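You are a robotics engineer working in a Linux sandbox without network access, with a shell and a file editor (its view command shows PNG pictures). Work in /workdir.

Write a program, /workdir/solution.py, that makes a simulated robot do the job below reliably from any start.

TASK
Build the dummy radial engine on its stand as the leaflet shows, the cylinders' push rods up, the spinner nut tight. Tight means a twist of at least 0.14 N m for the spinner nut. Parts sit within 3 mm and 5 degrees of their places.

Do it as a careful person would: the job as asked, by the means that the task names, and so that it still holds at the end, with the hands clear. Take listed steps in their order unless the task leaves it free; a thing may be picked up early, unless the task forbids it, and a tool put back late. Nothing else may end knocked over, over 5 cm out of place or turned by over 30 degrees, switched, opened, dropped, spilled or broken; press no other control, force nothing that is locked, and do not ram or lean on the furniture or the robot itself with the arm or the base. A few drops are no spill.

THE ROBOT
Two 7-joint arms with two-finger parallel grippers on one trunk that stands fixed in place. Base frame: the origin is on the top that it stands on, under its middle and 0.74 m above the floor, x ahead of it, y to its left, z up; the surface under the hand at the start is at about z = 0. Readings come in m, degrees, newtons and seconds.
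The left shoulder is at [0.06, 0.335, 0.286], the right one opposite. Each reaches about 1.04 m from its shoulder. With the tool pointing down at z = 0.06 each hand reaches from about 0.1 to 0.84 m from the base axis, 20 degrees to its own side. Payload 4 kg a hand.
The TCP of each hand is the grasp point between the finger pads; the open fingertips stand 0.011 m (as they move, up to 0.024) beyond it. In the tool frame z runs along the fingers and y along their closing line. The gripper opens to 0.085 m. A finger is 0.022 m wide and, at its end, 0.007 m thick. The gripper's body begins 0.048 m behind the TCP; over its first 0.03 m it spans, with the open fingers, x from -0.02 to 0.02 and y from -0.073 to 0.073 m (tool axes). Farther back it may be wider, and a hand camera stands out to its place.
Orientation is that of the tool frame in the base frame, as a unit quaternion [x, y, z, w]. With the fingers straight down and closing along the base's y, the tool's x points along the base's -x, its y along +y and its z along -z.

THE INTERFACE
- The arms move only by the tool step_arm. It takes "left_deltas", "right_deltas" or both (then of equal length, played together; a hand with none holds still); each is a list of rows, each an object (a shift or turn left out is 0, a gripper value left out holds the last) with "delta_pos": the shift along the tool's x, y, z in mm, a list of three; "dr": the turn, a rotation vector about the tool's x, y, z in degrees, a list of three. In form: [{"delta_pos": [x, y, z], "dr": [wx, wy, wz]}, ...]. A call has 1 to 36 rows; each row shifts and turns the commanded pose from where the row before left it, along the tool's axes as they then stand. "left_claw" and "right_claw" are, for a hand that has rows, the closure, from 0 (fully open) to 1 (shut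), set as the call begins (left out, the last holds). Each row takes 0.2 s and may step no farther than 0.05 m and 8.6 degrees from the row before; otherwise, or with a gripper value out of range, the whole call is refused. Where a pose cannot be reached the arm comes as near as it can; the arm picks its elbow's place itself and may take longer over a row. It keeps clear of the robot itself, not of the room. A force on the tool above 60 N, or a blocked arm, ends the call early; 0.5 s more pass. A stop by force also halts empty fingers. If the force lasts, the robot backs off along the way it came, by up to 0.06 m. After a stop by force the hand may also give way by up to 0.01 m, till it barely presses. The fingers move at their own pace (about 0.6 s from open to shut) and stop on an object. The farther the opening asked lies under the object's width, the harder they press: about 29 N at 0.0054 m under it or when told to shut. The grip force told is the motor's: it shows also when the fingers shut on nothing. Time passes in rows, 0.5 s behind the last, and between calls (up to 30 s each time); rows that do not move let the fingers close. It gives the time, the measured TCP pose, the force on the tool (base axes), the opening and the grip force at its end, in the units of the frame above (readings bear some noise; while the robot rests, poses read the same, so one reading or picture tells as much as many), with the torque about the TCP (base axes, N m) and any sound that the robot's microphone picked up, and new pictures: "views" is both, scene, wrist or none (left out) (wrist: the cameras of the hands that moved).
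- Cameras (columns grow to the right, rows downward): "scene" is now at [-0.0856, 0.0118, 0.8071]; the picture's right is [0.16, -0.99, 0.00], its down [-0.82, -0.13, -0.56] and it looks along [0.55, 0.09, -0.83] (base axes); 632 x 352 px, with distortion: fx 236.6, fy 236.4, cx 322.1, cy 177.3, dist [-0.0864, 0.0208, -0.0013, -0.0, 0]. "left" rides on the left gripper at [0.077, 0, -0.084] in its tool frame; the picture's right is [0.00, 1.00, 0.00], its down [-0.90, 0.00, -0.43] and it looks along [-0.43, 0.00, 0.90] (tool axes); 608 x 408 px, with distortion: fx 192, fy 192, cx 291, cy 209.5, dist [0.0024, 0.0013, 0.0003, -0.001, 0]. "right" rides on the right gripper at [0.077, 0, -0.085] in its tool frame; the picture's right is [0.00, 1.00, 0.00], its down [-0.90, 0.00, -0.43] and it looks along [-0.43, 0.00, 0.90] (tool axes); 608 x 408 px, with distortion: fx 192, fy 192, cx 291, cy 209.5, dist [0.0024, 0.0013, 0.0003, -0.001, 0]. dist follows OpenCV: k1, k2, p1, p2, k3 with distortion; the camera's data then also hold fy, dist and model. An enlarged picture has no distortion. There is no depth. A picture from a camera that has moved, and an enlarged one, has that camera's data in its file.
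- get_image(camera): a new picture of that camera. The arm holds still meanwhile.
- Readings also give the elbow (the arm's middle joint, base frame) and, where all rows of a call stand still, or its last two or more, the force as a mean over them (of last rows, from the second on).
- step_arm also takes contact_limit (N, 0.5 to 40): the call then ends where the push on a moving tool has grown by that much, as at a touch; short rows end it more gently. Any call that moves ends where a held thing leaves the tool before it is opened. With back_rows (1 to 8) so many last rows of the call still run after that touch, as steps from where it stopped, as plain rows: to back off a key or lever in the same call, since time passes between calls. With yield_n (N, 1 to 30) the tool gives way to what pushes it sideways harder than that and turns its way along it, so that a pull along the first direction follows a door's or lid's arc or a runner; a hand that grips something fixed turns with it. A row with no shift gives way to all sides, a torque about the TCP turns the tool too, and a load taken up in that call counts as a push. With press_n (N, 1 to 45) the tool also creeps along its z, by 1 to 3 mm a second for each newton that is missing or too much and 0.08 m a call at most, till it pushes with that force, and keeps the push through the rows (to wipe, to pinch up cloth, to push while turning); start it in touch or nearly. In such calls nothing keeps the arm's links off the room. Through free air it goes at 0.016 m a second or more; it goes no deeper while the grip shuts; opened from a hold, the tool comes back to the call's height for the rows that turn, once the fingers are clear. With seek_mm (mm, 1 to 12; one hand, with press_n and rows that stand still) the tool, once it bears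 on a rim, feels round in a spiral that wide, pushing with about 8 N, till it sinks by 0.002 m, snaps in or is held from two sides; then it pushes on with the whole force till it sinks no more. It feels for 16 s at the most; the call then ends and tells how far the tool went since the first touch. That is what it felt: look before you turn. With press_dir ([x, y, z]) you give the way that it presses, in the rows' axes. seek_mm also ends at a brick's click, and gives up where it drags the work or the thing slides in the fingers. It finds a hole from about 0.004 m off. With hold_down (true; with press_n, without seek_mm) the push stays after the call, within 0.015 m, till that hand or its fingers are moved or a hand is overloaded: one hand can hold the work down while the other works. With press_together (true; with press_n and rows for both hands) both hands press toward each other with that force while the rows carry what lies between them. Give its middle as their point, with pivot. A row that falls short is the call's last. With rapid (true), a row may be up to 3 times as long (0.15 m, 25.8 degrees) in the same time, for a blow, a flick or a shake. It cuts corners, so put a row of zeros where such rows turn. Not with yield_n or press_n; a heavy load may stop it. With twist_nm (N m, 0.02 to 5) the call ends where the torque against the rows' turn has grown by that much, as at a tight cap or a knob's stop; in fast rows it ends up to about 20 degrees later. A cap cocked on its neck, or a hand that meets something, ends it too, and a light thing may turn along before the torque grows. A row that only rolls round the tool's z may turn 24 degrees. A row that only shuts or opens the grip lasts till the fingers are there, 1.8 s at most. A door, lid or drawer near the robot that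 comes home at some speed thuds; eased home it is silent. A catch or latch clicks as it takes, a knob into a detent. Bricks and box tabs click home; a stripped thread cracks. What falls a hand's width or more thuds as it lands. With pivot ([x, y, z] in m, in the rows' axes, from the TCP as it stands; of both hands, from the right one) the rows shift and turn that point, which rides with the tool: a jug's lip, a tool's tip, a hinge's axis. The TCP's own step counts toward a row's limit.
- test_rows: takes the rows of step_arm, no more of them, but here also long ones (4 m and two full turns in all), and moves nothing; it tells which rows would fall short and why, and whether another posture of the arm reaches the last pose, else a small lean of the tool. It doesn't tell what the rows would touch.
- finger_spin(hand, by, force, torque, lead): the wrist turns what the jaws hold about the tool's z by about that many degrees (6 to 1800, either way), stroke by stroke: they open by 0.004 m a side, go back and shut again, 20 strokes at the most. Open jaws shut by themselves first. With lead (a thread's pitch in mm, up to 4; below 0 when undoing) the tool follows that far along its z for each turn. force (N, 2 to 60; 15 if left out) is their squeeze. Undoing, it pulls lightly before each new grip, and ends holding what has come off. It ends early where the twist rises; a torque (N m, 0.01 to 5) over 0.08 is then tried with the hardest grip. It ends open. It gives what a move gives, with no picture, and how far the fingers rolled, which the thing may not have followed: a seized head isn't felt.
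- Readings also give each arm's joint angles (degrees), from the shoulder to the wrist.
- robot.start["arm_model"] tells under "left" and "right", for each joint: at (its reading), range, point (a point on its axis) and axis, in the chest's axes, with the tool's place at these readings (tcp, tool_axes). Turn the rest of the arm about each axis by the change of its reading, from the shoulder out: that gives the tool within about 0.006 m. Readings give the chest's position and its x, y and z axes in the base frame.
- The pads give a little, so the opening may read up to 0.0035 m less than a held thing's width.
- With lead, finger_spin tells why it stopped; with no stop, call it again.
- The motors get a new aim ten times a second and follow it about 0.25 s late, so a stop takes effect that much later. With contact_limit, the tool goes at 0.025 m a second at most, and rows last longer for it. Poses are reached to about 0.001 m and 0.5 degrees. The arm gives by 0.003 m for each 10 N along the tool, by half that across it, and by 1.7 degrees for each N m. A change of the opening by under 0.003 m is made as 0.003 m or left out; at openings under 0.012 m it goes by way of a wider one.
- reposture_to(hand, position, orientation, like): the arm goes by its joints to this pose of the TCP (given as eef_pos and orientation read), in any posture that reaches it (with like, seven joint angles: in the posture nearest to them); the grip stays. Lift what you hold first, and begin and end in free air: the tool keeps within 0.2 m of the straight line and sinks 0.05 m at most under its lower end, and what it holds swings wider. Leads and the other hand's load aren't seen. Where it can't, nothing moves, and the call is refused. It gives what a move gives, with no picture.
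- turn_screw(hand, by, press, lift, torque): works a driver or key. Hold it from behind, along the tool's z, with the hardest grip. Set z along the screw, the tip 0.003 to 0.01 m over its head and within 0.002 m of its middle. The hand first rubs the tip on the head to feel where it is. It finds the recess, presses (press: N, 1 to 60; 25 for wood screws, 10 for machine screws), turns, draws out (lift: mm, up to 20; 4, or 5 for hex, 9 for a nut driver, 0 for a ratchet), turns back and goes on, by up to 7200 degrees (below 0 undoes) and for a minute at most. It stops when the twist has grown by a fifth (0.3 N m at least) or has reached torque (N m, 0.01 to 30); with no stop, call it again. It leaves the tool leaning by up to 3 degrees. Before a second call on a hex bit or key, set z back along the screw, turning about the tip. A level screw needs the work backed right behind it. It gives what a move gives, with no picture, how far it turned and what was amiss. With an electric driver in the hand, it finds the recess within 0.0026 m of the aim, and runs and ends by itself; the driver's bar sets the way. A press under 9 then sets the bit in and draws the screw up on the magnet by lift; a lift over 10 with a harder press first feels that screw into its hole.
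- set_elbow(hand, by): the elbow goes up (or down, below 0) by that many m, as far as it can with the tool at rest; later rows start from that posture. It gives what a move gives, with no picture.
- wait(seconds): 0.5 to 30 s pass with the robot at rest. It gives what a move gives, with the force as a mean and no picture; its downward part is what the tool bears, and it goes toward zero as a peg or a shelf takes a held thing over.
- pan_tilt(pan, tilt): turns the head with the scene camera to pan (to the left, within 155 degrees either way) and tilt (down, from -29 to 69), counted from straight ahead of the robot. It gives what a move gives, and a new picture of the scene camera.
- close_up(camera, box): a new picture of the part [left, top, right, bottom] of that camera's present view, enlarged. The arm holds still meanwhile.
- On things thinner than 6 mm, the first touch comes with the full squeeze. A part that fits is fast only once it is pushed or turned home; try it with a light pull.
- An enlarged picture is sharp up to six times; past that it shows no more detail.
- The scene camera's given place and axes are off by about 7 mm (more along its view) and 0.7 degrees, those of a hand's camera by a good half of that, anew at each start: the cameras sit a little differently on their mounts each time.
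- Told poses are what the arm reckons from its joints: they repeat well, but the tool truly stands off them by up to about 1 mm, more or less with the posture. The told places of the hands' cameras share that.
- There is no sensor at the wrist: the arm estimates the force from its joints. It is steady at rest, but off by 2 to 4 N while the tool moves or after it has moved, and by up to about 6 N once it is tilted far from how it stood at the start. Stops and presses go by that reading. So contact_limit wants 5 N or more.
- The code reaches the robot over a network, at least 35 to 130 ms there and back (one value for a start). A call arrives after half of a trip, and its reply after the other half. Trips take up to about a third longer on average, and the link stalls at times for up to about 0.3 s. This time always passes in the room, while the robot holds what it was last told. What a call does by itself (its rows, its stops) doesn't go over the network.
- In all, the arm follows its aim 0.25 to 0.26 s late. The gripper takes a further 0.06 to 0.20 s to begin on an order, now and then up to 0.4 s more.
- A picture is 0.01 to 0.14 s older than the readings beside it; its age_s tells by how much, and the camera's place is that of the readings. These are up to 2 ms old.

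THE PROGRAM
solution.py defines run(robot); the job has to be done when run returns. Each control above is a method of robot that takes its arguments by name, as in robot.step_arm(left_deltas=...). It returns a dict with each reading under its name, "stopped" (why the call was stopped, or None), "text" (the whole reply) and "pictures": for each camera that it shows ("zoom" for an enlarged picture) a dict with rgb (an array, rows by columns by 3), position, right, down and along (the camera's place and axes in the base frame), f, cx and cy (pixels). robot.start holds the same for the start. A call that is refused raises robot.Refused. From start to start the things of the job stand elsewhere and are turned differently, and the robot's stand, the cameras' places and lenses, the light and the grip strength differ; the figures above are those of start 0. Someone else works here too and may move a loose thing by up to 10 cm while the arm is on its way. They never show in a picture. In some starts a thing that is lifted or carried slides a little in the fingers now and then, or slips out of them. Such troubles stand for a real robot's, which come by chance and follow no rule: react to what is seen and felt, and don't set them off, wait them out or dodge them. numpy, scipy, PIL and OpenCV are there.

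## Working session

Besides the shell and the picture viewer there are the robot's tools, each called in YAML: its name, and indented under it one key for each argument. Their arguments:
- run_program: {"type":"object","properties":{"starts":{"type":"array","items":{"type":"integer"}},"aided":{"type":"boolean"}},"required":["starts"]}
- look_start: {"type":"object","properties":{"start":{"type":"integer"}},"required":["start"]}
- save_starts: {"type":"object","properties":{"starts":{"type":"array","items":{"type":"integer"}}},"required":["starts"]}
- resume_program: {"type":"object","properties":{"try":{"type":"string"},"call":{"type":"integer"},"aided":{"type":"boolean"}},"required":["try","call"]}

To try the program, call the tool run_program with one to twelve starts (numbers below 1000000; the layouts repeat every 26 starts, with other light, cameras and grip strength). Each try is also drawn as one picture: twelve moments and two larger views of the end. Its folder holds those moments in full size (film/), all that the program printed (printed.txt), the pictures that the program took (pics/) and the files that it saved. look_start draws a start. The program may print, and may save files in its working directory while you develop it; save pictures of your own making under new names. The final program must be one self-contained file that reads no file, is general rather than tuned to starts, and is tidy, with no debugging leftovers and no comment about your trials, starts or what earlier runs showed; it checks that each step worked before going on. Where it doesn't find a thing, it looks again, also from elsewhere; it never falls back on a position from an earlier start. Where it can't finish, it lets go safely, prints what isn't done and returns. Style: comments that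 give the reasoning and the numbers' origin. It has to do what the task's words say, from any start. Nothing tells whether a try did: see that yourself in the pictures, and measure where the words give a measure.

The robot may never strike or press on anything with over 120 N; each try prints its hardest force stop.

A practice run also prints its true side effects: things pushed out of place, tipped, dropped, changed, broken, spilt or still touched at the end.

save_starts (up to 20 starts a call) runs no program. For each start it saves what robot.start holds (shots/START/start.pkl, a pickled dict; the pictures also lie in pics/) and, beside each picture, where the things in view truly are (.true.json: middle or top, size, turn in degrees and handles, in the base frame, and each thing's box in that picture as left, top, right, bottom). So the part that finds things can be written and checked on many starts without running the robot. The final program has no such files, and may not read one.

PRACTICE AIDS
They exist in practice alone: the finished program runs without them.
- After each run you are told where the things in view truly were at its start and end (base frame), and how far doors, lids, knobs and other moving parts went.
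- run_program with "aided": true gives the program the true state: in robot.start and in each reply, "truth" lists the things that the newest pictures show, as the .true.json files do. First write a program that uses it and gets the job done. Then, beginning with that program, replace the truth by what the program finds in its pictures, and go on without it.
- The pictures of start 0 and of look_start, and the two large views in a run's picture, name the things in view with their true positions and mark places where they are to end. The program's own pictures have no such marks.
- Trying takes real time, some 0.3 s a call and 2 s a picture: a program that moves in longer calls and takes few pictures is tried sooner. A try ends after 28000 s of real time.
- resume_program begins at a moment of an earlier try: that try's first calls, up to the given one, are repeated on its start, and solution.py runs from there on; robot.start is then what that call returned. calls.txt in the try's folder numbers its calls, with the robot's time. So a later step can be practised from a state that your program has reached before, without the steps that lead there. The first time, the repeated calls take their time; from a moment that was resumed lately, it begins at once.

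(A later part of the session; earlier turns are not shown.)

```bash
cd /workdir; cat src/a_head.py src/d_arm.py
```

```text
"""Build the dummy radial engine on its stand.

The leaflet's order: seven cylinders into the crankcase's slots (push rods up), then the cover,
the ignition ring, the drive hub, the propeller, the washer and the spinner nut.

The head camera finds the stand, the table, the leaflet and the wall behind it. A hand camera is
calibrated on the stand, and every part is found, measured in the fingers and checked in its place
by fitting a model of its edges to close-ups. Long moves are planned in joint space, since the
robot keeps clear of itself but not of the room.

Lengths are in m and poses are 4 x 4 matrices in the base frame, unless a comment says otherwise.
"""
from contextlib import suppress
from functools import cache, cached_property, partial
from itertools import chain, islice, product

import cv2
import numpy as np
from numpy.linalg import inv, norm
from scipy.optimize import least_squares
from scipy.spatial import ConvexHull, KDTree
from scipy.spatial.transform import Rotation

MM = 1e-3
DEG = np.pi / 180
UP = np.array([0.0, 0.0, 1.0])


class Setback(Exception):
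    """A step did not work; it may be tried again."""


class Refusal(Setback):
    """The robot would not make a move; nothing has moved."""


class Shortfall(Setback):
    """A move went only as far as the arm reaches."""


class Slip(Setback):
    """A part has left the fingers."""

    def __init__(self, kind, place):
        super().__init__(f'the {kind.name} slipped out')
        self.kind, self.place = kind, place


class Unfinished(Exception):
    """The job cannot go on."""


# ---------------------------------------------------------------- poses

def frame(position=(0, 0, 0), rotation=np.eye(3)):
    pose = np.eye(4)
    pose[:3, :3], pose[:3, 3] = rotation, position
    return pose


def shift(x=0.0, y=0.0, z=0.0):
    return frame((x, y, z))


def about(axis, degrees):
    return frame(rotation=Rotation.from_euler(axis, degrees, degrees=True).as_matrix())


def nudge(step):
    """The pose of a shift (first three numbers) and a rotation vector (last three)."""
    return frame(step[:3], Rotation.from_rotvec(step[3:]).as_matrix())


def step_of(pose):
    """The inverse of nudge."""
    return np.r_[pose[:3, 3], Rotation.from_matrix(pose[:3, :3]).as_rotvec()]


def between(start, end, stride, degrees):
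    """Even steps along the straight way from one pose to another, the last being the end."""
    step = step_of(inv(start) @ end)
    count = int(max(norm(step[:3]) / stride, norm(step[3:]) / (degrees * DEG))) + 1
    return [start @ nudge(step * (k + 1) / count) for k in range(count)]


def apply(pose, points):
    return np.asarray(points) @ pose[:3, :3].T + pose[:3, 3]


def heading(vector):
    return np.degrees(np.arctan2(vector[1], vector[0]))


def heading_change(a, b):
    """The angle between two poses' turns, in degrees."""
    return norm(step_of(inv(a) @ b)[3:]) / DEG


def off_segment(points, a, b):
    """Distance of points from the segment a-b; all three broadcast."""
    along = b - a
    share = ((points - a) * along).sum(-1) / np.maximum((along * along).sum(-1), 1e-12)
    return norm(points - a - np.clip(share, 0, 1)[..., None] * along, axis=-1)


FINGERS_DOWN = about('x', 180)      # the tool's z down, its x (the camera's side) along x
ON_ITS_SIDE = about('y', 90)        # lays a z axis along x


# ---------------------------------------------------------------- the arms

class Chain:
    """An arm's kinematics from the robot's own model, for many postures (radians) at once."""

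    def __init__(self, model, chest):
        self.axes = np.array(model['axis']) / norm(model['axis'], axis=1)[:, None]
        self.points = np.array(model['point']) + chest
        turn = Rotation.from_matrix(np.transpose(model['tool_axes']))
        self.tool = frame(np.add(model['tcp'], chest), turn.as_matrix())
        self.low, self.high = np.radians(model['range']).T
        self.low[5] = 6 * DEG           # the wrist stays bent one way: the robot refuses to go to a straight one
        # Restate the model for all readings zero: the arm then stands upright, its axes along z and y.
        self.tool, self.points, self.axes = (v[0] for v in self.forward(-np.radians([model['at']])))

    def forward(self, postures):
        """The tool's poses, and a point and the direction of each joint's axis."""
        moved, points, axes = np.tile(np.eye(4), (len(postures), 1, 1)), [], []
        for point, axis, angles in zip(self.points, self.axes, postures.T):
            points.append(moved[:, :3, :3] @ point + moved[:, :3, 3])
            axes.append(moved[:, :3, :3] @ axis)
            moved[:, :3, :3] = moved[:, :3, :3] @ Rotation.from_rotvec(np.outer(angles, axis)).as_matrix()
            moved[:, :3, 3] = points[-1] - moved[:, :3, :3] @ point
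        return moved @ self.tool, np.stack(points, 1), np.stack(axes, 1)

    def settle(self, postures, poses, rounds=3):
        """The least change of the joints that puts the tool at the poses, as step_arm makes it."""
        for _ in range(rounds):
            tools, points, axes = self.forward(postures)
            miss = np.hstack([poses[..., :3, 3] - tools[:, :3, 3],
                              Rotation.from_matrix(poses[..., :3, :3] @ tools[:, :3, :3].mT).as_rotvec()])
            slopes = np.concatenate([np.cross(axes, tools[:, None, :3, 3] - points), axes], 2)
            change = slopes @ np.linalg.solve(slopes.mT @ slopes + 1e-5 * np.eye(6), miss[..., None])
            postures = postures + np.clip(change[..., 0], -0.5, 0.5)
        return postures, np.abs(miss).max(1) < 2 * MM

    def postures(self, pose):
        """Postures for a pose: the elbow all round its circle, shoulder and wrist both ways."""
        shoulder, elbow, wrist = self.points[[1, 3, 5]]
        upper, fore = norm(elbow - shoulder), norm(wrist - elbow)
        span = apply(pose @ inv(self.tool), wrist) - shoulder
        cosine = (span @ span - upper ** 2 - fore ** 2) / (2 * upper * fore)
        if abs(cosine) >= 1:
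            return np.empty((0, 7))
        bend = Rotation.from_euler('y', np.arccos(cosine))
        aimed = Rotation.align_vectors([span], [upper * UP + bend.apply(fore * UP)])[0]
        swings = Rotation.from_rotvec(np.outer(np.arange(0, 360, 12) * DEG, span / norm(span))) * aimed
        wrists = (swings * bend).inv() * Rotation.from_matrix((pose @ inv(self.tool))[:3, :3])
        ways = [(euler, euler * [1, -1, 1] + [np.pi, 0, np.pi])
                for euler in (swings.as_euler('ZYZ'), wrists.as_euler('ZYZ'))]
        angles = np.vstack([np.column_stack([a, np.full(len(a), np.arccos(cosine)), b])
                            for a in ways[0] for b in ways[1]]) * self.axes.sum(1).round()
        return self.settle((angles + np.pi) % (2 * np.pi) - np.pi, pose, rounds=2)[0]


# Spheres around the links: (first joint, last joint, share of the way between them, radius).
LINK_BALLS = np.array([(1, 3, share, 0.075) for share in (0.4, 0.6, 0.8, 1)]
                      + [(3, 5, share, 0.06) for share in (0.25, 0.5, 0.75, 1)])
# Spheres around the wrist, the gripper's body and the camera: x, y, z in the tool frame and radius.
HAND_BALLS = np.array([(0, 0, -0.25, 0.055), (0, 0, -0.19, 0.055), (0, 0, -0.13, 0.05),
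                       (0, 0.035, -0.075, 0.04), (0, -0.035, -0.075, 0.04),
                       (0.075, 0.03, -0.1, 0.03), (0.075, -0.03, -0.1, 0.03)])
FINGER_BALLS = np.array([(0, 0.026, 0, 0.026), (0, -0.026, 0, 0.026)])      # for any opening

# The camera leans 25.5 degrees toward the fingers, and its rows run along their closing line.
CAMERA_TURN = about('y', -25.5) @ about('z', 90)


class Arm:
    """One arm with its gripper and camera."""

    def __init__(self, cell, side):
        self.cell, self.side = cell, side
        self.chain = Chain(cell.reading['arm_model'][side], cell.reading['chest position'])
        self.level = 0.0                # the table's height by this arm's readings; poses here are free of it
        self.aim = self.pose            # as last commanded: the arm scatters around this, not around its reading
        self.lens = cell.reading['pictures'][side]
        self.mount = frame(apply(inv(self.pose), self.lens['position'])) @ CAMERA_TURN     # as told, in the tool frame
        self.offset = np.zeros(3)       # from the pictures' reckoning of places to that of the readings
        self.correction = np.eye(4)     # from the camera's told pose to its true one
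        self.load = None                # the kind of the part in the fingers
        self.held = None                # its pose in the tool frame
        self.plan = None                # and the plan by which it was taken
        self.random = np.random.default_rng(0)

    @property
    def pose(self):
        turn = Rotation.from_quat(self.cell.reading[self.side + '_orientation'])
        return frame(self.cell.reading[self.side + '_eef_pos'] - self.level * UP, turn.as_matrix())

    @property
    def posture(self):
        return np.radians(self.cell.reading[self.side + '_joint angles'])

    @property
    def opening(self):
        return self.cell.reading[self.side + '_gripper_width']

    @property
    def force(self):
        return np.array(self.cell.reading[self.side + '_ft_force'])

    @property
    def squeezes(self):
        return self.cell.reading[self.side + '_gripper_force'] > 3

    # ---- planning

    def balls(self, postures):
        """Centres and radii of spheres around the arm; those of fingers and load come last."""
        tools, joints, _ = self.chain.forward(postures)
        first, last = (joints[:, LINK_BALLS[:, k].astype(int)] for k in (0, 1))
        riders = [*HAND_BALLS, *FINGER_BALLS]
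        if self.load:
            riders += [(*apply(self.held, centre), radius) for centre, radius in self.load.balls]
        riders = np.array(riders)
        centres = [first + LINK_BALLS[:, 2:3] * (last - first),
                   riders[:, :3] @ tools[:, :3, :3].mT + tools[:, None, :3, 3]]
        return np.concatenate(centres, 1), np.r_[LINK_BALLS[:, 3], riders[:, 3]]

    @cached_property
    def parked(self):
        """Upper arm upright and forearm level, pointing as far from the other arm as the wall allows."""
        postures = np.radians([[inward, 0, 0, 90, 0, 20, 0] for inward in range(-30, 91, 15)])
        centres, radii = self.balls(postures)
        from_elbow_on = (self.cell.room.gap(centres) - radii)[:, len(LINK_BALLS) // 2:]
        return postures[np.argmax(np.minimum(from_elbow_on.min(1), 0.02))]

    def room_to_spare(self, postures, at_work=False, now=False):
        """Each sphere's and joint's margin, with the other arm parked or as it is now.

        At work the hand may come down among the parts, and the planner checks the fingers more exactly.
        """
        centres, radii = self.balls(postures)
        gaps = self.cell.room.gap(centres)
        links, rigid = len(LINK_BALLS), len(LINK_BALLS) + len(HAND_BALLS)
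        among_parts = self.cell.room.gap_over_parts(centres)
        if at_work:
            among_parts[:, links + 2:] = centres[:, links + 2:, 2] - 0.005
            among_parts[:, rigid:] = gaps[:, rigid:] = 1
        gaps = np.minimum(gaps, among_parts)
        for arm in self.cell.arms:
            foot = arm.chain.points[1]
            column = off_segment(centres, foot * [1, 1, 0], foot) - 0.07
            if arm is self:             # the upper arm cannot hit its own column, the hand can hit both
                column[:, :links // 2] = 1
                elbows = centres[:, None, links // 2 - 1]
                column[:, links:] = np.minimum(column[:, links:], off_segment(centres[:, links:], foot, elbows) - 0.07)
            else:                       # the robot itself refuses to come much closer than 20 mm
                theirs, sizes = arm.balls((arm.posture if now else arm.parked)[None])
                column = np.minimum(column, (norm(centres[:, :, None] - theirs, axis=3) - sizes).min(2) - 0.02)
            gaps = np.minimum(gaps, column)
        limits = np.minimum(postures - self.chain.low, self.chain.high - postures) - 4 * DEG
        return np.hstack([gaps - radii, limits])

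    def follow(self, starts, poses, slack=0.0):
        """The postures from which straight moves lead through the poses, and each one's least margin."""
        postures, least = starts, np.full(len(starts), 0.06)
        for pose in [step for a, b in zip(poses, poses[1:]) for step in between(a, b, 0.03, 8)]:
            if len(postures):
                postures, reached = self.chain.settle(postures, pose)
                least = np.minimum(least, self.room_to_spare(postures, at_work=True).min(1))
                least = np.minimum(least, (postures[:, 3] - 12 * DEG) / 4)      # a straight elbow stalls
                good = reached & (least > -slack)
                starts, postures, least = starts[good], postures[good], least[good]
        return starts, least

    def postures_for(self, poses):
        """Postures in free air at the first pose that suit all the poses, best first."""
        starts = self.chain.postures(poses[0])
        if len(starts):
            starts = starts[self.room_to_spare(starts).min(1) > 0]
        starts, least = self.follow(starts, [poses[0], *poses])
        elbow_height = self.chain.forward(starts)[1][:, 3, 2] if len(starts) else 0
        cost = norm((starts - self.posture) * [1, 1, 1, 1, 0.7, 1, 0.4], axis=1) - 10 * least - 2 * elbow_height
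        return starts[np.argsort(cost)]

    def is_near(self, pose):
        return norm((pose - self.aim)[:3, 3]) < 0.025 and heading_change(pose, self.aim) < 17

    def can_glide(self, poses):
        """The arm gets into a planned posture only nearly, hence the slack."""
        log('glide margin', self.follow(self.posture[None], [self.aim, *poses], 1)[1].round(3))  # DEV
        return len(self.follow(self.posture[None], [self.aim, *poses], slack=0.012)[0]) > 0

    def route(self, goals, roundabout=False):
        """Postures that lead to one of the goals: straight, or by way of two that are raised and varied."""
        start, carrying = self.posture, self.load is not None
        allowed = np.minimum(self.room_to_spare(start[None], now=True) - 2 * MM, 0)

        def free(a, b):
            line = np.linspace(a, b, 2 + int(np.abs(b - a).max() / (2.5 * DEG)))
            if carrying and self.cell.room.inside_table(self.chain.forward(line)[0][:, :3, 3]).min() < 0:
                return False
            return (self.room_to_spare(line, now=True) >= allowed).all()

        for attempt in range(60 * roundabout, 900):
            carrying &= attempt < 300       # a load stays over the table if it can, in case it slips
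            spread = attempt % 300 / 300
            goal = goals[min(int(self.random.exponential(15 * spread)), len(goals) - 1)]
            if not roundabout and free(start, goal):
                return [start, goal]
            ends = np.array([start, goal])
            raised = self.chain.forward(ends)[0]
            raised[:, 2, 3] += self.random.uniform(0.03, min(0.1 + 3 * spread, 0.35), 2)
            a, b = self.chain.settle(ends, raised)[0] + self.random.normal(0, 0.6 * spread, (2, 7))
            for path in ([start, a, goal], [start, b, goal], [start, a, b, goal]):
                if all(free(*leg) for leg in zip(path, path[1:])):
                    return path
        raise Setback(f'the {self.side} arm finds no free way')

    # ---- moving

    def travel(self, poses):
        """Go through the air to the first pose, in a posture that suits all of them."""
        goals = self.postures_for(poses)
        if not len(goals):
            raise Setback(f'the {self.side} arm cannot reach')
        self.travel_to(goals)

    def travel_to(self, goals):
        """The robot may refuse a leg for reasons of its own; then another route is tried from where the arm is."""
        for attempt in range(4):
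            path = self.route(goals, roundabout=attempt > 0)
            with suppress(Refusal):
                for start, end in zip(path, path[1:]):
                    self._leg(start, end)
                return
        raise Setback(f'the robot refuses to move its {self.side} arm there')

    def park(self):
        goal = np.r_[self.parked[:6], np.clip(self.posture[6], -2.8, 2.8)]
        if np.abs(goal - self.posture).max() > 10 * DEG:
            self.travel_to([goal])

    def _leg(self, start, end):
        """reposture_to goes straight in the joints only while the tool stays near the straight line."""
        tools = self.chain.forward(np.linspace(start, end, 15))[0]
        way = tools[:, :3, 3]
        if off_segment(way, way[0], way[-1]).max() < 0.14 and way[:, 2].min() > min(way[[0, -1], 2]) - 0.03:
            try:
                self.command('reposture_to', shift(z=-self.level) @ tools[-1], hand=self.side,
                             position=way[-1].tolist(), like=np.degrees(end).tolist(),
                             orientation=Rotation.from_matrix(tools[-1, :3, :3]).as_quat().tolist())
                return
            except Refusal:
                if np.abs(end - start).max() < 30 * DEG:
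                    raise
        self._leg(start, (start + end) / 2)
        self._leg((start + end) / 2, end)

    def glide(self, pose, stride=0.02, **options):
        """Move the tool straight; tells whether it got there (False after a touch with contact_limit)."""
        poses = [self.aim] + between(self.aim, pose, stride, 6)
        for first in range(0, len(poses) - 1, 36):
            piece = poses[first:first + 37]
            steps = [step_of(inv(a) @ b) for a, b in zip(piece, piece[1:])]
            rows = [{'delta_pos': (s[:3] / MM).tolist(), 'dr': (s[3:] / DEG).tolist()} for s in steps]
            if not self.command('step_arm', piece[-1], **{self.side + '_deltas': rows}, **options):
                return False
        return True

    def command(self, tool, aim, **arguments):
        """Make a move toward an aim (None if the robot feels its own way); False if it ended early."""
        reply = self.cell.call(tool, **arguments)
        short = reply['stopped'] is None and 'out of reach' in reply['text']
        self.aim = self.pose if aim is None or reply['stopped'] or short else aim
        if self.load and (self.opening < 0.012 or 'left the tool' in str(reply['stopped'])):
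            lost, self.load = self.load, None
            raise Slip(lost, self.aim[:3, 3])
        if short:
            raise Shortfall(f'the {self.side} arm is at the end of its reach')
        if reply['stopped'] and aim is not None and 'contact_limit' not in arguments:
            raise Setback(f'the {self.side} arm was stopped: {reply["stopped"]}')
        return reply['stopped'] is None

    def rise(self, height):
        self.glide(shift(z=height) @ self.aim)

    def press_down(self, rows, force, **options):
        down = (self.aim[:3, :3].T @ -UP).tolist()
        self.command('step_arm', None, **{self.side + '_deltas': rows}, press_n=force, press_dir=down, **options)

    def set_fingers(self, opening):
        """One still row lasts till the fingers are there."""
        self.cell.call('step_arm', **{self.side + '_deltas': [{'delta_pos': [0, 0, 0]}],
                                      self.side + '_claw': float(np.clip(1 - opening / 0.085, 0, 1))})

    # ---- looking

    def look(self, point=None, width=None):
        """The camera's whole view, or a close-up this wide around a point."""
        picture = self.cell.picture(self.side, self.lens, self.pose @ self.mount @ self.correction, point, width)
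        view = View(picture, self.offset, self.correction)
        view.tool = frame(self.offset) @ view.told @ inv(self.mount)     # steadier than the tool's own reading
        view.screens = [(hand_shape(self.opening, camera=False), view.tool)]
        log_bias(self, view)  # DEV
        return view

    def pose_to_see(self, point, distance, turn, lean=0.0):
        """The tool pose that has a point in the middle of the picture; lean 0 is fingers down."""
        pose = about('z', turn) @ FINGERS_DOWN @ about('y', lean)
        return frame(point - apply(pose @ self.mount, [0, 0, distance])) @ pose

    def calibrate(self, engine, guess):
        """Find the camera's place on its mount from views all round the engine; gives the stand's pose."""
        middle = guess[:3, 3] + 0.02 * UP
        poses = [self.pose_to_see(middle, distance, turn, lean) for turn in range(0, 360, 30)
                 for lean, distance in ((0, 0.25), (-22, 0.33), (30, 0.3))]
        poses = [pose for pose in poses if len(self.postures_for([pose]))]
        marks = lathe((92, 0), (33, 24.5), (0, 96), sides=6)
        chosen, seen, readings = [], [], []
        while poses and len(seen) < 6 and len(chosen) < 12:
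            # The more the views differ, the better they tell the camera's offset from the stand's.
            novelty = [min(heading_change(pose, other) for other in chosen) if chosen
                       else -heading_change(pose, self.pose) for pose in poses]
            chosen.append(poses.pop(int(np.argmax(novelty))))
            try:
                self.travel(chosen[-1:])
            except Setback:
                continue
            view = self.look(middle, 0.32)
            # The stand repeats every 51 degrees, and the camera may sit some 20 mm off along its view.
            tries = [frame(depth * view.pose[:3, 2]) @ guess @ about('z', turn) for depth in np.linspace(-0.02, 0.02, 7)
                     for turn in ([0] if seen else range(-24, 25, 4))]
            fits = [view.refine(engine, pose, (8, 8, 8, 0.7, 0.7, 3), reaches=(8, 6, 4, 3, 3))
                    for _, pose in view.search(engine, tries, 0.035)]
            pose, share = max(fits, key=lambda fit: fit[1], default=(None, 0))
            log_share(share)  # DEV
            if share > 0.7:         # a right fit reaches 0.8 and more, a wrong turn about 0.5
                guess = frame(np.r_[pose[:2, 3], PLATE_HEIGHT]) @ about('z', heading(pose[:3, 0]))
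                seen.append((view, view.project(apply(pose, marks))))
                readings.append(self.pose)
        if len(seen) < 3:
            raise Setback(f'the {self.side} camera cannot make out the stand')
        # The told places of camera and tool differ by the mount, which turns with the hand, and by a level offset.
        slopes = np.vstack([np.hstack([tool[:3, :3], -np.eye(3, 2)]) for tool in readings])
        gaps = np.concatenate([(view.told - tool)[:3, 3] for (view, _), tool in zip(seen, readings)])
        mount, offset = np.split(np.r_[np.linalg.lstsq(slopes, gaps)[0], 0], 2)
        self.mount = frame(mount) @ CAMERA_TURN

        def misfit(step):
            errors = []
            for view, pixels in seen:
                view.pose = frame(offset) @ view.told @ nudge(step[:6])
                errors.append((view.project(apply(guess @ nudge(step[6:]), marks)) - pixels).ravel())
            return np.r_[np.concatenate(errors) / 2, step / leeway]

        # A mount is off by some 5 mm (twice that along its view) and 0.5 degrees; the stand is level and on the table.
        leeway = np.array([5, 5, 10, 0.5, 0.5, 0.5, 30, 30, 1, 0.1, 0.1, 5]) * np.tile(np.repeat([MM, DEG], 3), 2)
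        solved = least_squares(misfit, np.zeros(12), x_scale=leeway, loss='soft_l1')
        stand = guess @ nudge(solved.x[6:])
        above = stand[2, 3] - PLATE_HEIGHT
        self.correction, self.offset, self.level = nudge(solved.x[:6]), offset - above * UP, self.level + above
        self.aim = shift(z=-above) @ self.aim
        log('calibrated', self.side, SHARES, (offset / MM).round(2), (mount / MM).round(2), fmt(self.correction), fmt(stand), np.std(solved.fun[:-12] * 2).round(2))  # DEV
        return frame(stand[:3, 3] - above * UP) @ about('z', heading(stand[:3, 0]))
```

```bash
cd /workdir; cat src/g_plan.py src/e_cell.py
```

```text
# ---------------------------------------------------------------- choosing how to hold a part

class Grasp:
    """The tool's pose on a part, with the closing line level and the fingers leaning about it.

    For righting, the part is turned a quarter about the closing line before it is set down; the
    fingers then lean the other way. rest is the turn in which it is set down.
    """

    def __init__(self, thing, grip, lean, righting):
        point, line, self.span = grip
        kind, pose, line = thing.kind, thing.pose, thing.pose[:3, :3] @ line
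        facing = about('z', heading(line) - 90)
        local = inv(pose) @ frame(apply(pose, point)) @ facing @ FINGERS_DOWN @ about('y', lean)
        rolls = [facing @ about('y', roll) @ inv(facing) @ pose for roll in ([90, -90] if righting else [0, 9, -9])]
        if righting:
            rest = max(rolls, key=lambda turned: turned[2, 2] - (turned @ local)[2, 2] / 2)
        else:                   # a nut on its side is laid on its dome; else it would tip there and roll
            rest = min(rolls, key=lambda turned: turned[2, 2]) if kind is NUT and -0.1 < pose[2, 2] < 0.1 else pose
        self.rights = rest[2, 2] > 0.95
        self.rest = kind.lying(about('z', heading(rest[:3, 0])) if self.rights else rest)
        depth, self.leans = np.inf, []
        for end in [pose] if thing.upright else [pose, self.rest]:
            # The fingertips' corners, 11 mm aside, stay 1.8 mm over the table, or less for the thin washer.
            tool, floor = end @ local, min(1.8 * MM, kind.shape.top / 6)
            if end[2, 2] > 0.95:
                floor = max(floor, end[2, 3] + kind.floor)
            depth = min(depth, (tool[2, 3] - 11 * MM * abs(tool[2, 0]) - floor) / max(-tool[2, 2], 0.1))
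            self.leans.append(np.degrees(np.arctan2(tool[2, 0], -tool[2, 2])))
        self.tool = local @ shift(z=depth - fingertip(self.span))
        covered = not thing.upright or point[2] - depth / np.cos(lean * DEG) < kind.shape.top - 2.5 * MM
        stable = any(rest[2, :3] @ other[2, :3] > 0.97 for other in kind.rests)
        useful = not righting or stable and rest[2, 2] > pose[2, 2] + 0.7
        self.possible = covered and useful and abs(line[2]) < 0.17 and np.abs(self.leans).max() < 62


@cache
def hand_at(opening):
    return hand_shape(opening)


def clearance(tool, opening, points):
    """The least distance between the hand and some points, up to 20 mm."""
    local = apply(inv(tool), points)
    local = local[(np.abs(local - [0.027, 0, -0.088]) < [0.093, 0.1, 0.132]).all(1)]      # near the hand's bounds
    return hand_at(opening).gap(local).min(initial=0.02) if len(local) else 0.02


CARRY_HEIGHT = 0.19         # a part's height when it arrives over the engine: clear of the shaft
NUT_START = 150             # degrees that the nut is turned under a light push, so that its thread catches


class Plan:
    """Which arm takes which thing, how, and whether only to fetch it to a better place.

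    grasp: None if the thing is dragged under the shut fingertips; opening: that of the fingers
    before they close; way: the tool's poses for picking it up or dragging it; goal: the part's
    pose at the end and the tool's way there and back.
    """

    def __init__(self, cost, arm, thing, grasp, opening, fetch, points):
        self.cost, self.arm, self.thing, self.grasp, self.opening = cost, arm, thing, grasp, opening
        self.fetch, self.points = fetch, points
        self.way = self.goal = None


class Planner:
    """The arm nearer to the stand builds. Parts that it cannot take as it needs them are first
    fetched, by either arm, to a free spot."""

    def __init__(self, bench):
        self.bench, self.room, self.arms = bench, bench.room, bench.cell.arms
        self.builder = min(self.arms, key=lambda arm: self.room.from_stand(arm.chain.points[1]))
        self.failed = []            # plans that have failed since the last part was fitted

    # ---- where to

    def seats(self, kind):
        """The poses that the next part of a kind may take."""
        stand = self.room.stand
        if kind is CYLINDER:
            slots = [stand @ about('z', k * 360 / 7) @ shift(32.5 * MM, 0, kind.seat) for k in range(7)]
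            return [slot for slot in slots if all(norm(slot - part.pose) > 0.1 for part in self.bench.fitted)]
        # The leaflet shows the propeller square to the stand's middle line.
        turns = (90, 270) if kind is PROPELLER else range(0, 360, 30)
        return [stand @ about('z', turn) @ shift(z=kind.seat) for turn in turns]

    def way_to_seat(self, plan):
        kind, grasp = plan.thing.kind, plan.grasp
        picked = plan.thing.pose @ grasp.tool
        for seat in sorted(self.seats(kind), key=lambda seat: heading_change(picked, seat @ grasp.tool)):
            home = seat @ grasp.tool
            end = home @ about('z', NUT_START + 20) if kind is NUT else home
            way = [shift(z=CARRY_HEIGHT - seat[2, 3]) @ home, home, end, end @ shift(z=-0.07)]
            if (clearance(shift(z=4 * MM) @ home, grasp.span + 8 * MM, plan.points) > 0
                    and len(self.builder.postures_for(way))):
                return seat, way
        return None

    def free_spots(self, thing, points):
        """Bare places before the leaflet and in the builder's reach, the nearest and roomiest first."""
        room = self.room
        spots = np.mgrid[-0.3:0.8:0.03, -0.9:0.9:0.03, 0:1].reshape(3, -1).T
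        reach, to_stand = norm((spots - self.builder.chain.points[1])[:, :2], axis=1), room.from_stand(spots)
        spots = spots[(reach > 0.29) & (reach < 0.69) & (to_stand > 0.18) & (to_stand < 0.52)
                      & (room.inside_table(spots) > 0.06) & (room.gap(spots + 0.1 * UP) > 0.11)
                      & (apply(inv(room.leaflet), spots)[:, 1] > -0.02)]
        awkward = np.abs(norm((spots - self.builder.chain.points[1])[:, :2], axis=1) - 0.475)
        taken = np.vstack([points, *(outline for _, outline in self.bench.strangers)])
        spare = KDTree(taken[:, :2]).query(spots[:, :2])[0] - min(thing.kind.shape.radius, 0.05)
        cost = (norm(spots - thing.middle, axis=1) - 5 * np.minimum(spare, 0.05) + 4 * np.maximum(awkward, 0.145)
                - 2 * np.minimum(room.inside_table(spots), 0.2) - 4 * np.minimum(room.gap(spots + 0.1 * UP), 0.17))
        good = (spare > 0.025) & (norm(spots - thing.middle, axis=1) > 0.04 * thing.upright)
        return spots[good][np.argsort(cost[good])]

    def is_handy(self, thing, points):
        """Whether the builder could take a part with upright fingers or, if it is not upright, could right it."""
        if not thing.upright:
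            plans = self.options(thing, points, only_righting=True)
            return self.best(plan for plan in plans if plan.arm is self.builder) is not None
        tools = (thing.pose @ Grasp(thing, grip, 0, False).tool for grip in thing.kind.grips[::3])
        return any(len(self.builder.postures_for([shift(z=0.08) @ tool, tool])) for tool in tools)

    def way_to_spot(self, plan):
        kind, grasp, points = plan.thing.kind, plan.grasp, plan.points
        spots, looks_ahead = self.free_spots(plan.thing, points), 0
        for some in spots[:6], spots[6::8]:
            for place, turn in product(some, (0, 45, -45, 90, -90, 135, -135, 180)):
                pose = kind.lying(about('z', turn) @ grasp.rest, place)
                tool, centres = pose @ grasp.tool, [(apply(pose, centre), radius) for centre, radius in kind.balls]
                way = [shift(z=0.1) @ tool, tool, tool @ shift(z=-0.07)]
                if (all(norm(points - centre, axis=1).min() > radius + 0.015 and self.room.inside_table(centre) > 0.03
                        for centre, radius in centres)
                        and clearance(tool, grasp.span + 12 * MM, points) > 8 * MM and len(plan.arm.postures_for(way))):
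                    if self.is_handy(Thing(kind, pose, 2), points):
                        return pose, way
                    if (looks_ahead := looks_ahead + 1) > 24 and not grasp.rights:
                        return None
        return None

    # ---- where from

    def stays_clear(self, way, opening, points):
        fingers = np.vstack(hand_at(opening).solids[:2])
        return all(clearance(pose, opening, points) > 0 and self.room.gap(apply(pose, fingers)).min() > 0
                   for a, b in zip(way, way[1:]) for pose in between(a, b, 0.015, 15))

    def way_to_pick(self, plan):
        """In along the fingers from as near as the air is free, and out straight up.

        From under the plate's rim the part is first drawn outward, just clear of the table.
        """
        thing, grasp = plan.thing, plan.grasp
        tool, half = thing.pose @ grasp.tool, grasp.span / 2 / MM + 13
        low = np.vstack([apply(thing.pose, thing.kind.shape.cloud),
                         apply(tool, box((-11, 11), (-half, half), (fingertip(grasp.span) / MM,)))])
        innermost = low[self.room.from_stand(low).argmin()]
        outward, radius = (innermost - self.room.stand[:3, 3]) * [1, 1, 0], self.room.from_stand(innermost)
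        under = PLATE_RADIUS + 8 * MM - radius
        out = [tool]
        if under > 0 and innermost[2] < PLATE_HEIGHT:
            out += [shift(z=3 * MM) @ tool, frame(3 * MM * UP + 1.3 * under * outward / radius) @ tool]
        for height in 0.08, 0.14:
            way = [tool @ shift(z=-height), *out, shift(z=height) @ out[-1]]
            if (len(plan.arm.postures_for(way)) and self.stays_clear(way[:2], plan.opening, plan.points)
                    and self.stays_clear(way[1:], grasp.span, plan.points)):
                return way
        return None

    def reluctance(self, arm, tool):
        """The cost of calling the second arm, of moving the hand, and of trying again what has failed."""
        failures = sum(plan.arm is arm and norm((plan.way[1] - tool)[:3, 3]) < 0.03
                       and heading_change(plan.way[1], tool) < 40 for plan in self.failed)
        there = any(arm.is_near(tool @ shift(z=-height)) for height in (0.08, 0.14))
        moving = 12 + 70 * (arm is not self.builder) + heading_change(arm.pose, tool) / 30
        return 25 * failures + moving * (not there)

    def options(self, thing, points, only_righting=False):
        """Plans, still without their ways, for all grasps that keep the hand off the neighbours."""
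        kind, near = thing.kind, points[norm(points - thing.middle, axis=1) < 0.3]
        rightings = [False] if thing.upright else [True] if only_righting else [True, False]
        for (rank, grip), lean, righting in product(enumerate(kind.grips + kind.spare_grips),
                                                    (0, 15, -15, 30, -30, 45, -45, 60), rightings):
            grasp = Grasp(thing, grip, lean, righting)
            if not grasp.possible:
                continue
            tool = thing.pose @ grasp.tool
            room, play = max((min(clearance(tool, grasp.span + play, near), 6 * MM) + play / 4, play)
                             for play in (16 * MM, 8 * MM))
            if room < play / 4 + 1 * MM:
                continue
            # Costs are in degrees of lean. Upright fingers are best and a low camera is worst;
            # then come room for the fingers, the kind's first grip, and a part that is plainly seen.
            cost = max(max(lean, -1.5 * lean) for lean in grasp.leans) + 6 * (10 - room / MM)
            cost += (norm(grip[0] - kind.grips[0][0]) + abs(grip[2] - kind.grips[0][2])) / MM / 2
            cost += 30 * max(0.0, 1.8 - thing.merit) + 120 * (not thing.upright and not righting)
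            direct = kind is self.bench.due and thing.upright and rank < len(kind.grips) and not (kind is NUT and lean)
            for arm in self.arms:
                extra = self.reluctance(arm, tool)
                for fetch in (True, False) if direct and arm is self.builder else (True,):
                    yield Plan(cost + extra + 60 * fetch, arm, thing, grasp, grasp.span + play, fetch, points)

    def best(self, plans):
        """The cheapest of some plans that the arms can carry out; None if there is none."""
        for plan in sorted(plans, key=lambda plan: plan.cost):
            plan.way = self.way_to_pick(plan)
            plan.goal = plan.way and (self.way_to_spot(plan) if plan.fetch else self.way_to_seat(plan))
            if plan.goal:
                return plan
        return None

    def drag(self, thing):
        """A plan to draw a flat part into the open, where the fingers have room to take it.

        This is the only way for a propeller whose hub is hemmed in: its twisted blades roll over in a grip.
        """
        kind, points = thing.kind, self.bench.obstacles(but=thing)
        if kind not in (PROPELLER, HUB) or not thing.upright:
            return None
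        others, body = KDTree(points), apply(thing.pose, kind.shape.cloud)
        outward = heading(thing.middle - self.room.stand[:3, 3])
        for distance, aside in product((0.04, 0.055, 0.07, 0.09, 0.12), (0, 25, -25, 50, -50, 75, -75, 110, -110, 180)):
            step = distance * about('z', outward + aside)[:3, 0]
            moved = Thing(kind, frame(step) @ thing.pose, 2)
            swept = others.query(body + np.linspace(0, step, 12)[:, None])[0].min(1)
            if (self.room.from_stand(moved.middle) < 0.16 or self.room.inside_table(moved.middle) < 0.04
                    or swept.min() < min(swept[0], 6 * MM)
                    or not any(map(self.way_to_pick, self.options(moved, points)))):
                continue
            top = frame(apply(thing.pose, [0, 0, kind.shape.top + fingertip(0)]))
            touches = [(arm, top @ about('z', outward + turn) @ shift(x=off * MM) @ FINGERS_DOWN, off)
                       for arm, off, turn in product(self.arms, (0, 4, 8), (0, 30, -30, 60, -60, 90, -90, 180))]
            for arm, touch, _ in sorted(touches, key=lambda item: self.reluctance(*item[:2]) + item[2]):
                way = [shift(z=0.08) @ touch, touch, frame(step) @ touch, frame(step + 0.08 * UP) @ touch]
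                if (clearance(touch, 0, points) > 2 * MM and self.stays_clear(way, 0, points)
                        and len(arm.postures_for(way))):
                    plan = Plan(0, arm, thing, None, 0, True, points)
                    plan.way, plan.goal = way, (moved.pose, way)
                    return plan
        return None

    def plan(self, things):
        return (self.best(plan for thing in things for plan in self.options(thing, self.bench.obstacles(but=thing)))
                or next(filter(None, map(self.drag, things)), None))

    def clear_rim(self):
        """A plan for a part that hugs the plate, where the growing engine would shut it in."""
        if self.bench.due is not CYLINDER or len(self.failed) > 5:
            return None
        return self.plan([thing for thing in self.bench.things
                          if thing.sure and self.room.from_stand(thing.middle) < 0.135])

    def make_room(self):
        """A plan to take a neighbour away from a due part that no hand can get at."""
        due = [apply(thing.pose, thing.kind.shape.middle) for thing in self.bench.loose(self.bench.due)]
        others = [thing for thing in self.bench.things if thing.sure and thing.kind is not self.bench.due]
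        return self.plan([thing for thing in others if due
                          and thing.kind.shape.gap(apply(inv(thing.pose), due)).min() < 0.06])

# ---------------------------------------------------------------- the work place

def gap_to_post(points, foot, radius, height):
    """A lower bound of the distance from an upright cylinder."""
    aside, above = norm(points[..., :2] - foot[:2], axis=-1) - radius, points[..., 2] - height
    return np.where((aside > 0) & (above > 0), np.hypot(aside, above), np.maximum(aside, above))


# Spheres over the foot of the mast and along its pole: x, y, z and radius.
MAST_BALLS = np.array([(x, 0, 0.04, 0.065) for x in (-0.1, -0.05, 0, 0.04)]
                      + [(-0.16 * share, 0, 0.1 + 0.65 * share, 0.04) for share in np.linspace(0, 0.7, 10)])


class Room:
    """What the arms must keep clear of.

    table: the frame of the table's top, x along it and y toward the wall; bounds: its least and
    greatest x and y in that frame.
    """

    def __init__(self, stand, leaflet, table, bounds):
        self.stand, self.leaflet, self.table, self.bounds = stand, leaflet, table, np.array(bounds)
        self.posts = [(PLATE_RADIUS + 3 * MM, 0.078), (0.02, 0.16)]     # plate with cylinders; shaft with nut

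    def gap(self, points):
        """Distance from the wall, the leaflet and the robot's own mast, its foot and its head."""
        return np.min([self.bounds[1, 1] - apply(inv(self.table), points)[..., 1],
                       LEAFLET.gap(apply(inv(self.leaflet), points)) - 0.012,
                       off_segment(points, np.array([0, 0, 0.1]), np.array([-0.16, 0, 0.75])) - 0.05,
                       off_segment(points, np.array([-0.1, 0, 0.05]), np.array([0.03, 0, 0.05])) - 0.06,
                       norm(points - [-0.16, 0, 0.87], axis=-1) - 0.14], axis=0)

    def gap_over_parts(self, points):
        """Distance from the engine and from the layer that the loose parts lie in."""
        return np.min([points[..., 2] - 0.04]
                      + [gap_to_post(points, self.stand[:3, 3], *post) for post in self.posts], axis=0)

    def inside_table(self, points):
        """The level distance from the table's nearest edge; negative beyond it."""
        local = apply(inv(self.table), points)[..., :2]
        return np.minimum(local - self.bounds[0], self.bounds[1] - local).min(-1)

    def from_stand(self, points):
        return norm(points[..., :2] - self.stand[:2, 3], axis=-1)


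class Head:
    """The scene camera on its mast."""

    def __init__(self, cell):
        self.cell, self.lens = cell, cell.reading['pictures']['scene']
        self.offset = np.zeros(3)       # from this camera's reckoning of places to that of the arms

    def turn(self, pan, tilt):
        self.lens = self.cell.call('pan_tilt', pan=float(pan), tilt=float(tilt))['pictures']['scene']
        return View(self.lens, self.offset)

    def look(self, point=None, width=None):
        """The camera's whole view, or a close-up this wide around a point."""
        pose = View(self.lens, self.offset).pose
        return View(self.cell.picture('scene', self.lens, pose, point, width), self.offset)

    def align(self, engine, stand):
        """Turn to the stand, and take the offset from where it appears. The mast's top is 0.16 m behind the origin."""
        self.turn(heading(stand[:3, 3] + [0.16, 0, 0]), 62)
        for _, pose in self.look(stand[:3, 3], 0.4).search(engine, [stand], 0.04, keep=1):
            self.offset = self.offset + (stand - pose)[:3, 3]
            log('head', round(_, 2), (self.offset / MM).round(1))  # DEV


class Cell:
    """The robot and its newest readings."""

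    def __init__(self, robot):
        self.robot, self.reading = robot, dict(robot.start)
        self.head, self.arms = Head(self), [Arm(self, side) for side in ('left', 'right')]
        self.room = None

    def call(self, tool, **arguments):
        try:
            reply = getattr(self.robot, tool)(**arguments)
        except self.robot.Refused as refusal:
            raise Refusal(f'{tool} was refused: {refusal}') from refusal
        self.reading.update(reply)
        return reply

    def picture(self, camera, lens, pose, point=None, width=None):
        """A camera's whole picture, or a close-up this wide (m) around a point."""
        if point is None:
            return self.call('get_image', camera=camera)['pictures'][camera]
        size, local = np.array(lens['rgb'].shape[1::-1]), apply(inv(pose), point)
        half = size / 2 * np.clip(width / local[2] * lens['f'] / size[0], 1 / 6, 1)     # sharp up to six times
        pixel = cv2.projectPoints(local[None], np.zeros(3), np.zeros(3), matrix_of(lens), lens['dist'])[0].ravel()
        middle = np.clip(pixel, half, size - half)
        box = np.r_[middle - half, middle + half].round().astype(int).tolist()
        return self.call('close_up', camera=camera, box=box)['pictures']['zoom']

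    def robot_in(self, view):
        """The mask of what the robot itself may hide in a view."""
        mask = view.balls(MAST_BALLS[:, :3], MAST_BALLS[:, 3])
        for arm in self.arms:
            centres, radii = arm.balls(arm.posture[None])
            count = len(LINK_BALLS) if norm(view.eye - arm.pose[:3, 3]) < 0.15 else None    # not the camera's own hand
            column = arm.chain.points[1] * [[1, 1, share] for share in np.linspace(0, 1, 8)]
            mask |= view.balls(np.vstack([column, centres[0, :count]]), np.r_[[0.06] * 8, radii[:count]])
        for shape, pose in view.screens:
            mask |= view.silhouette(shape, pose)
        return mask > 0
```

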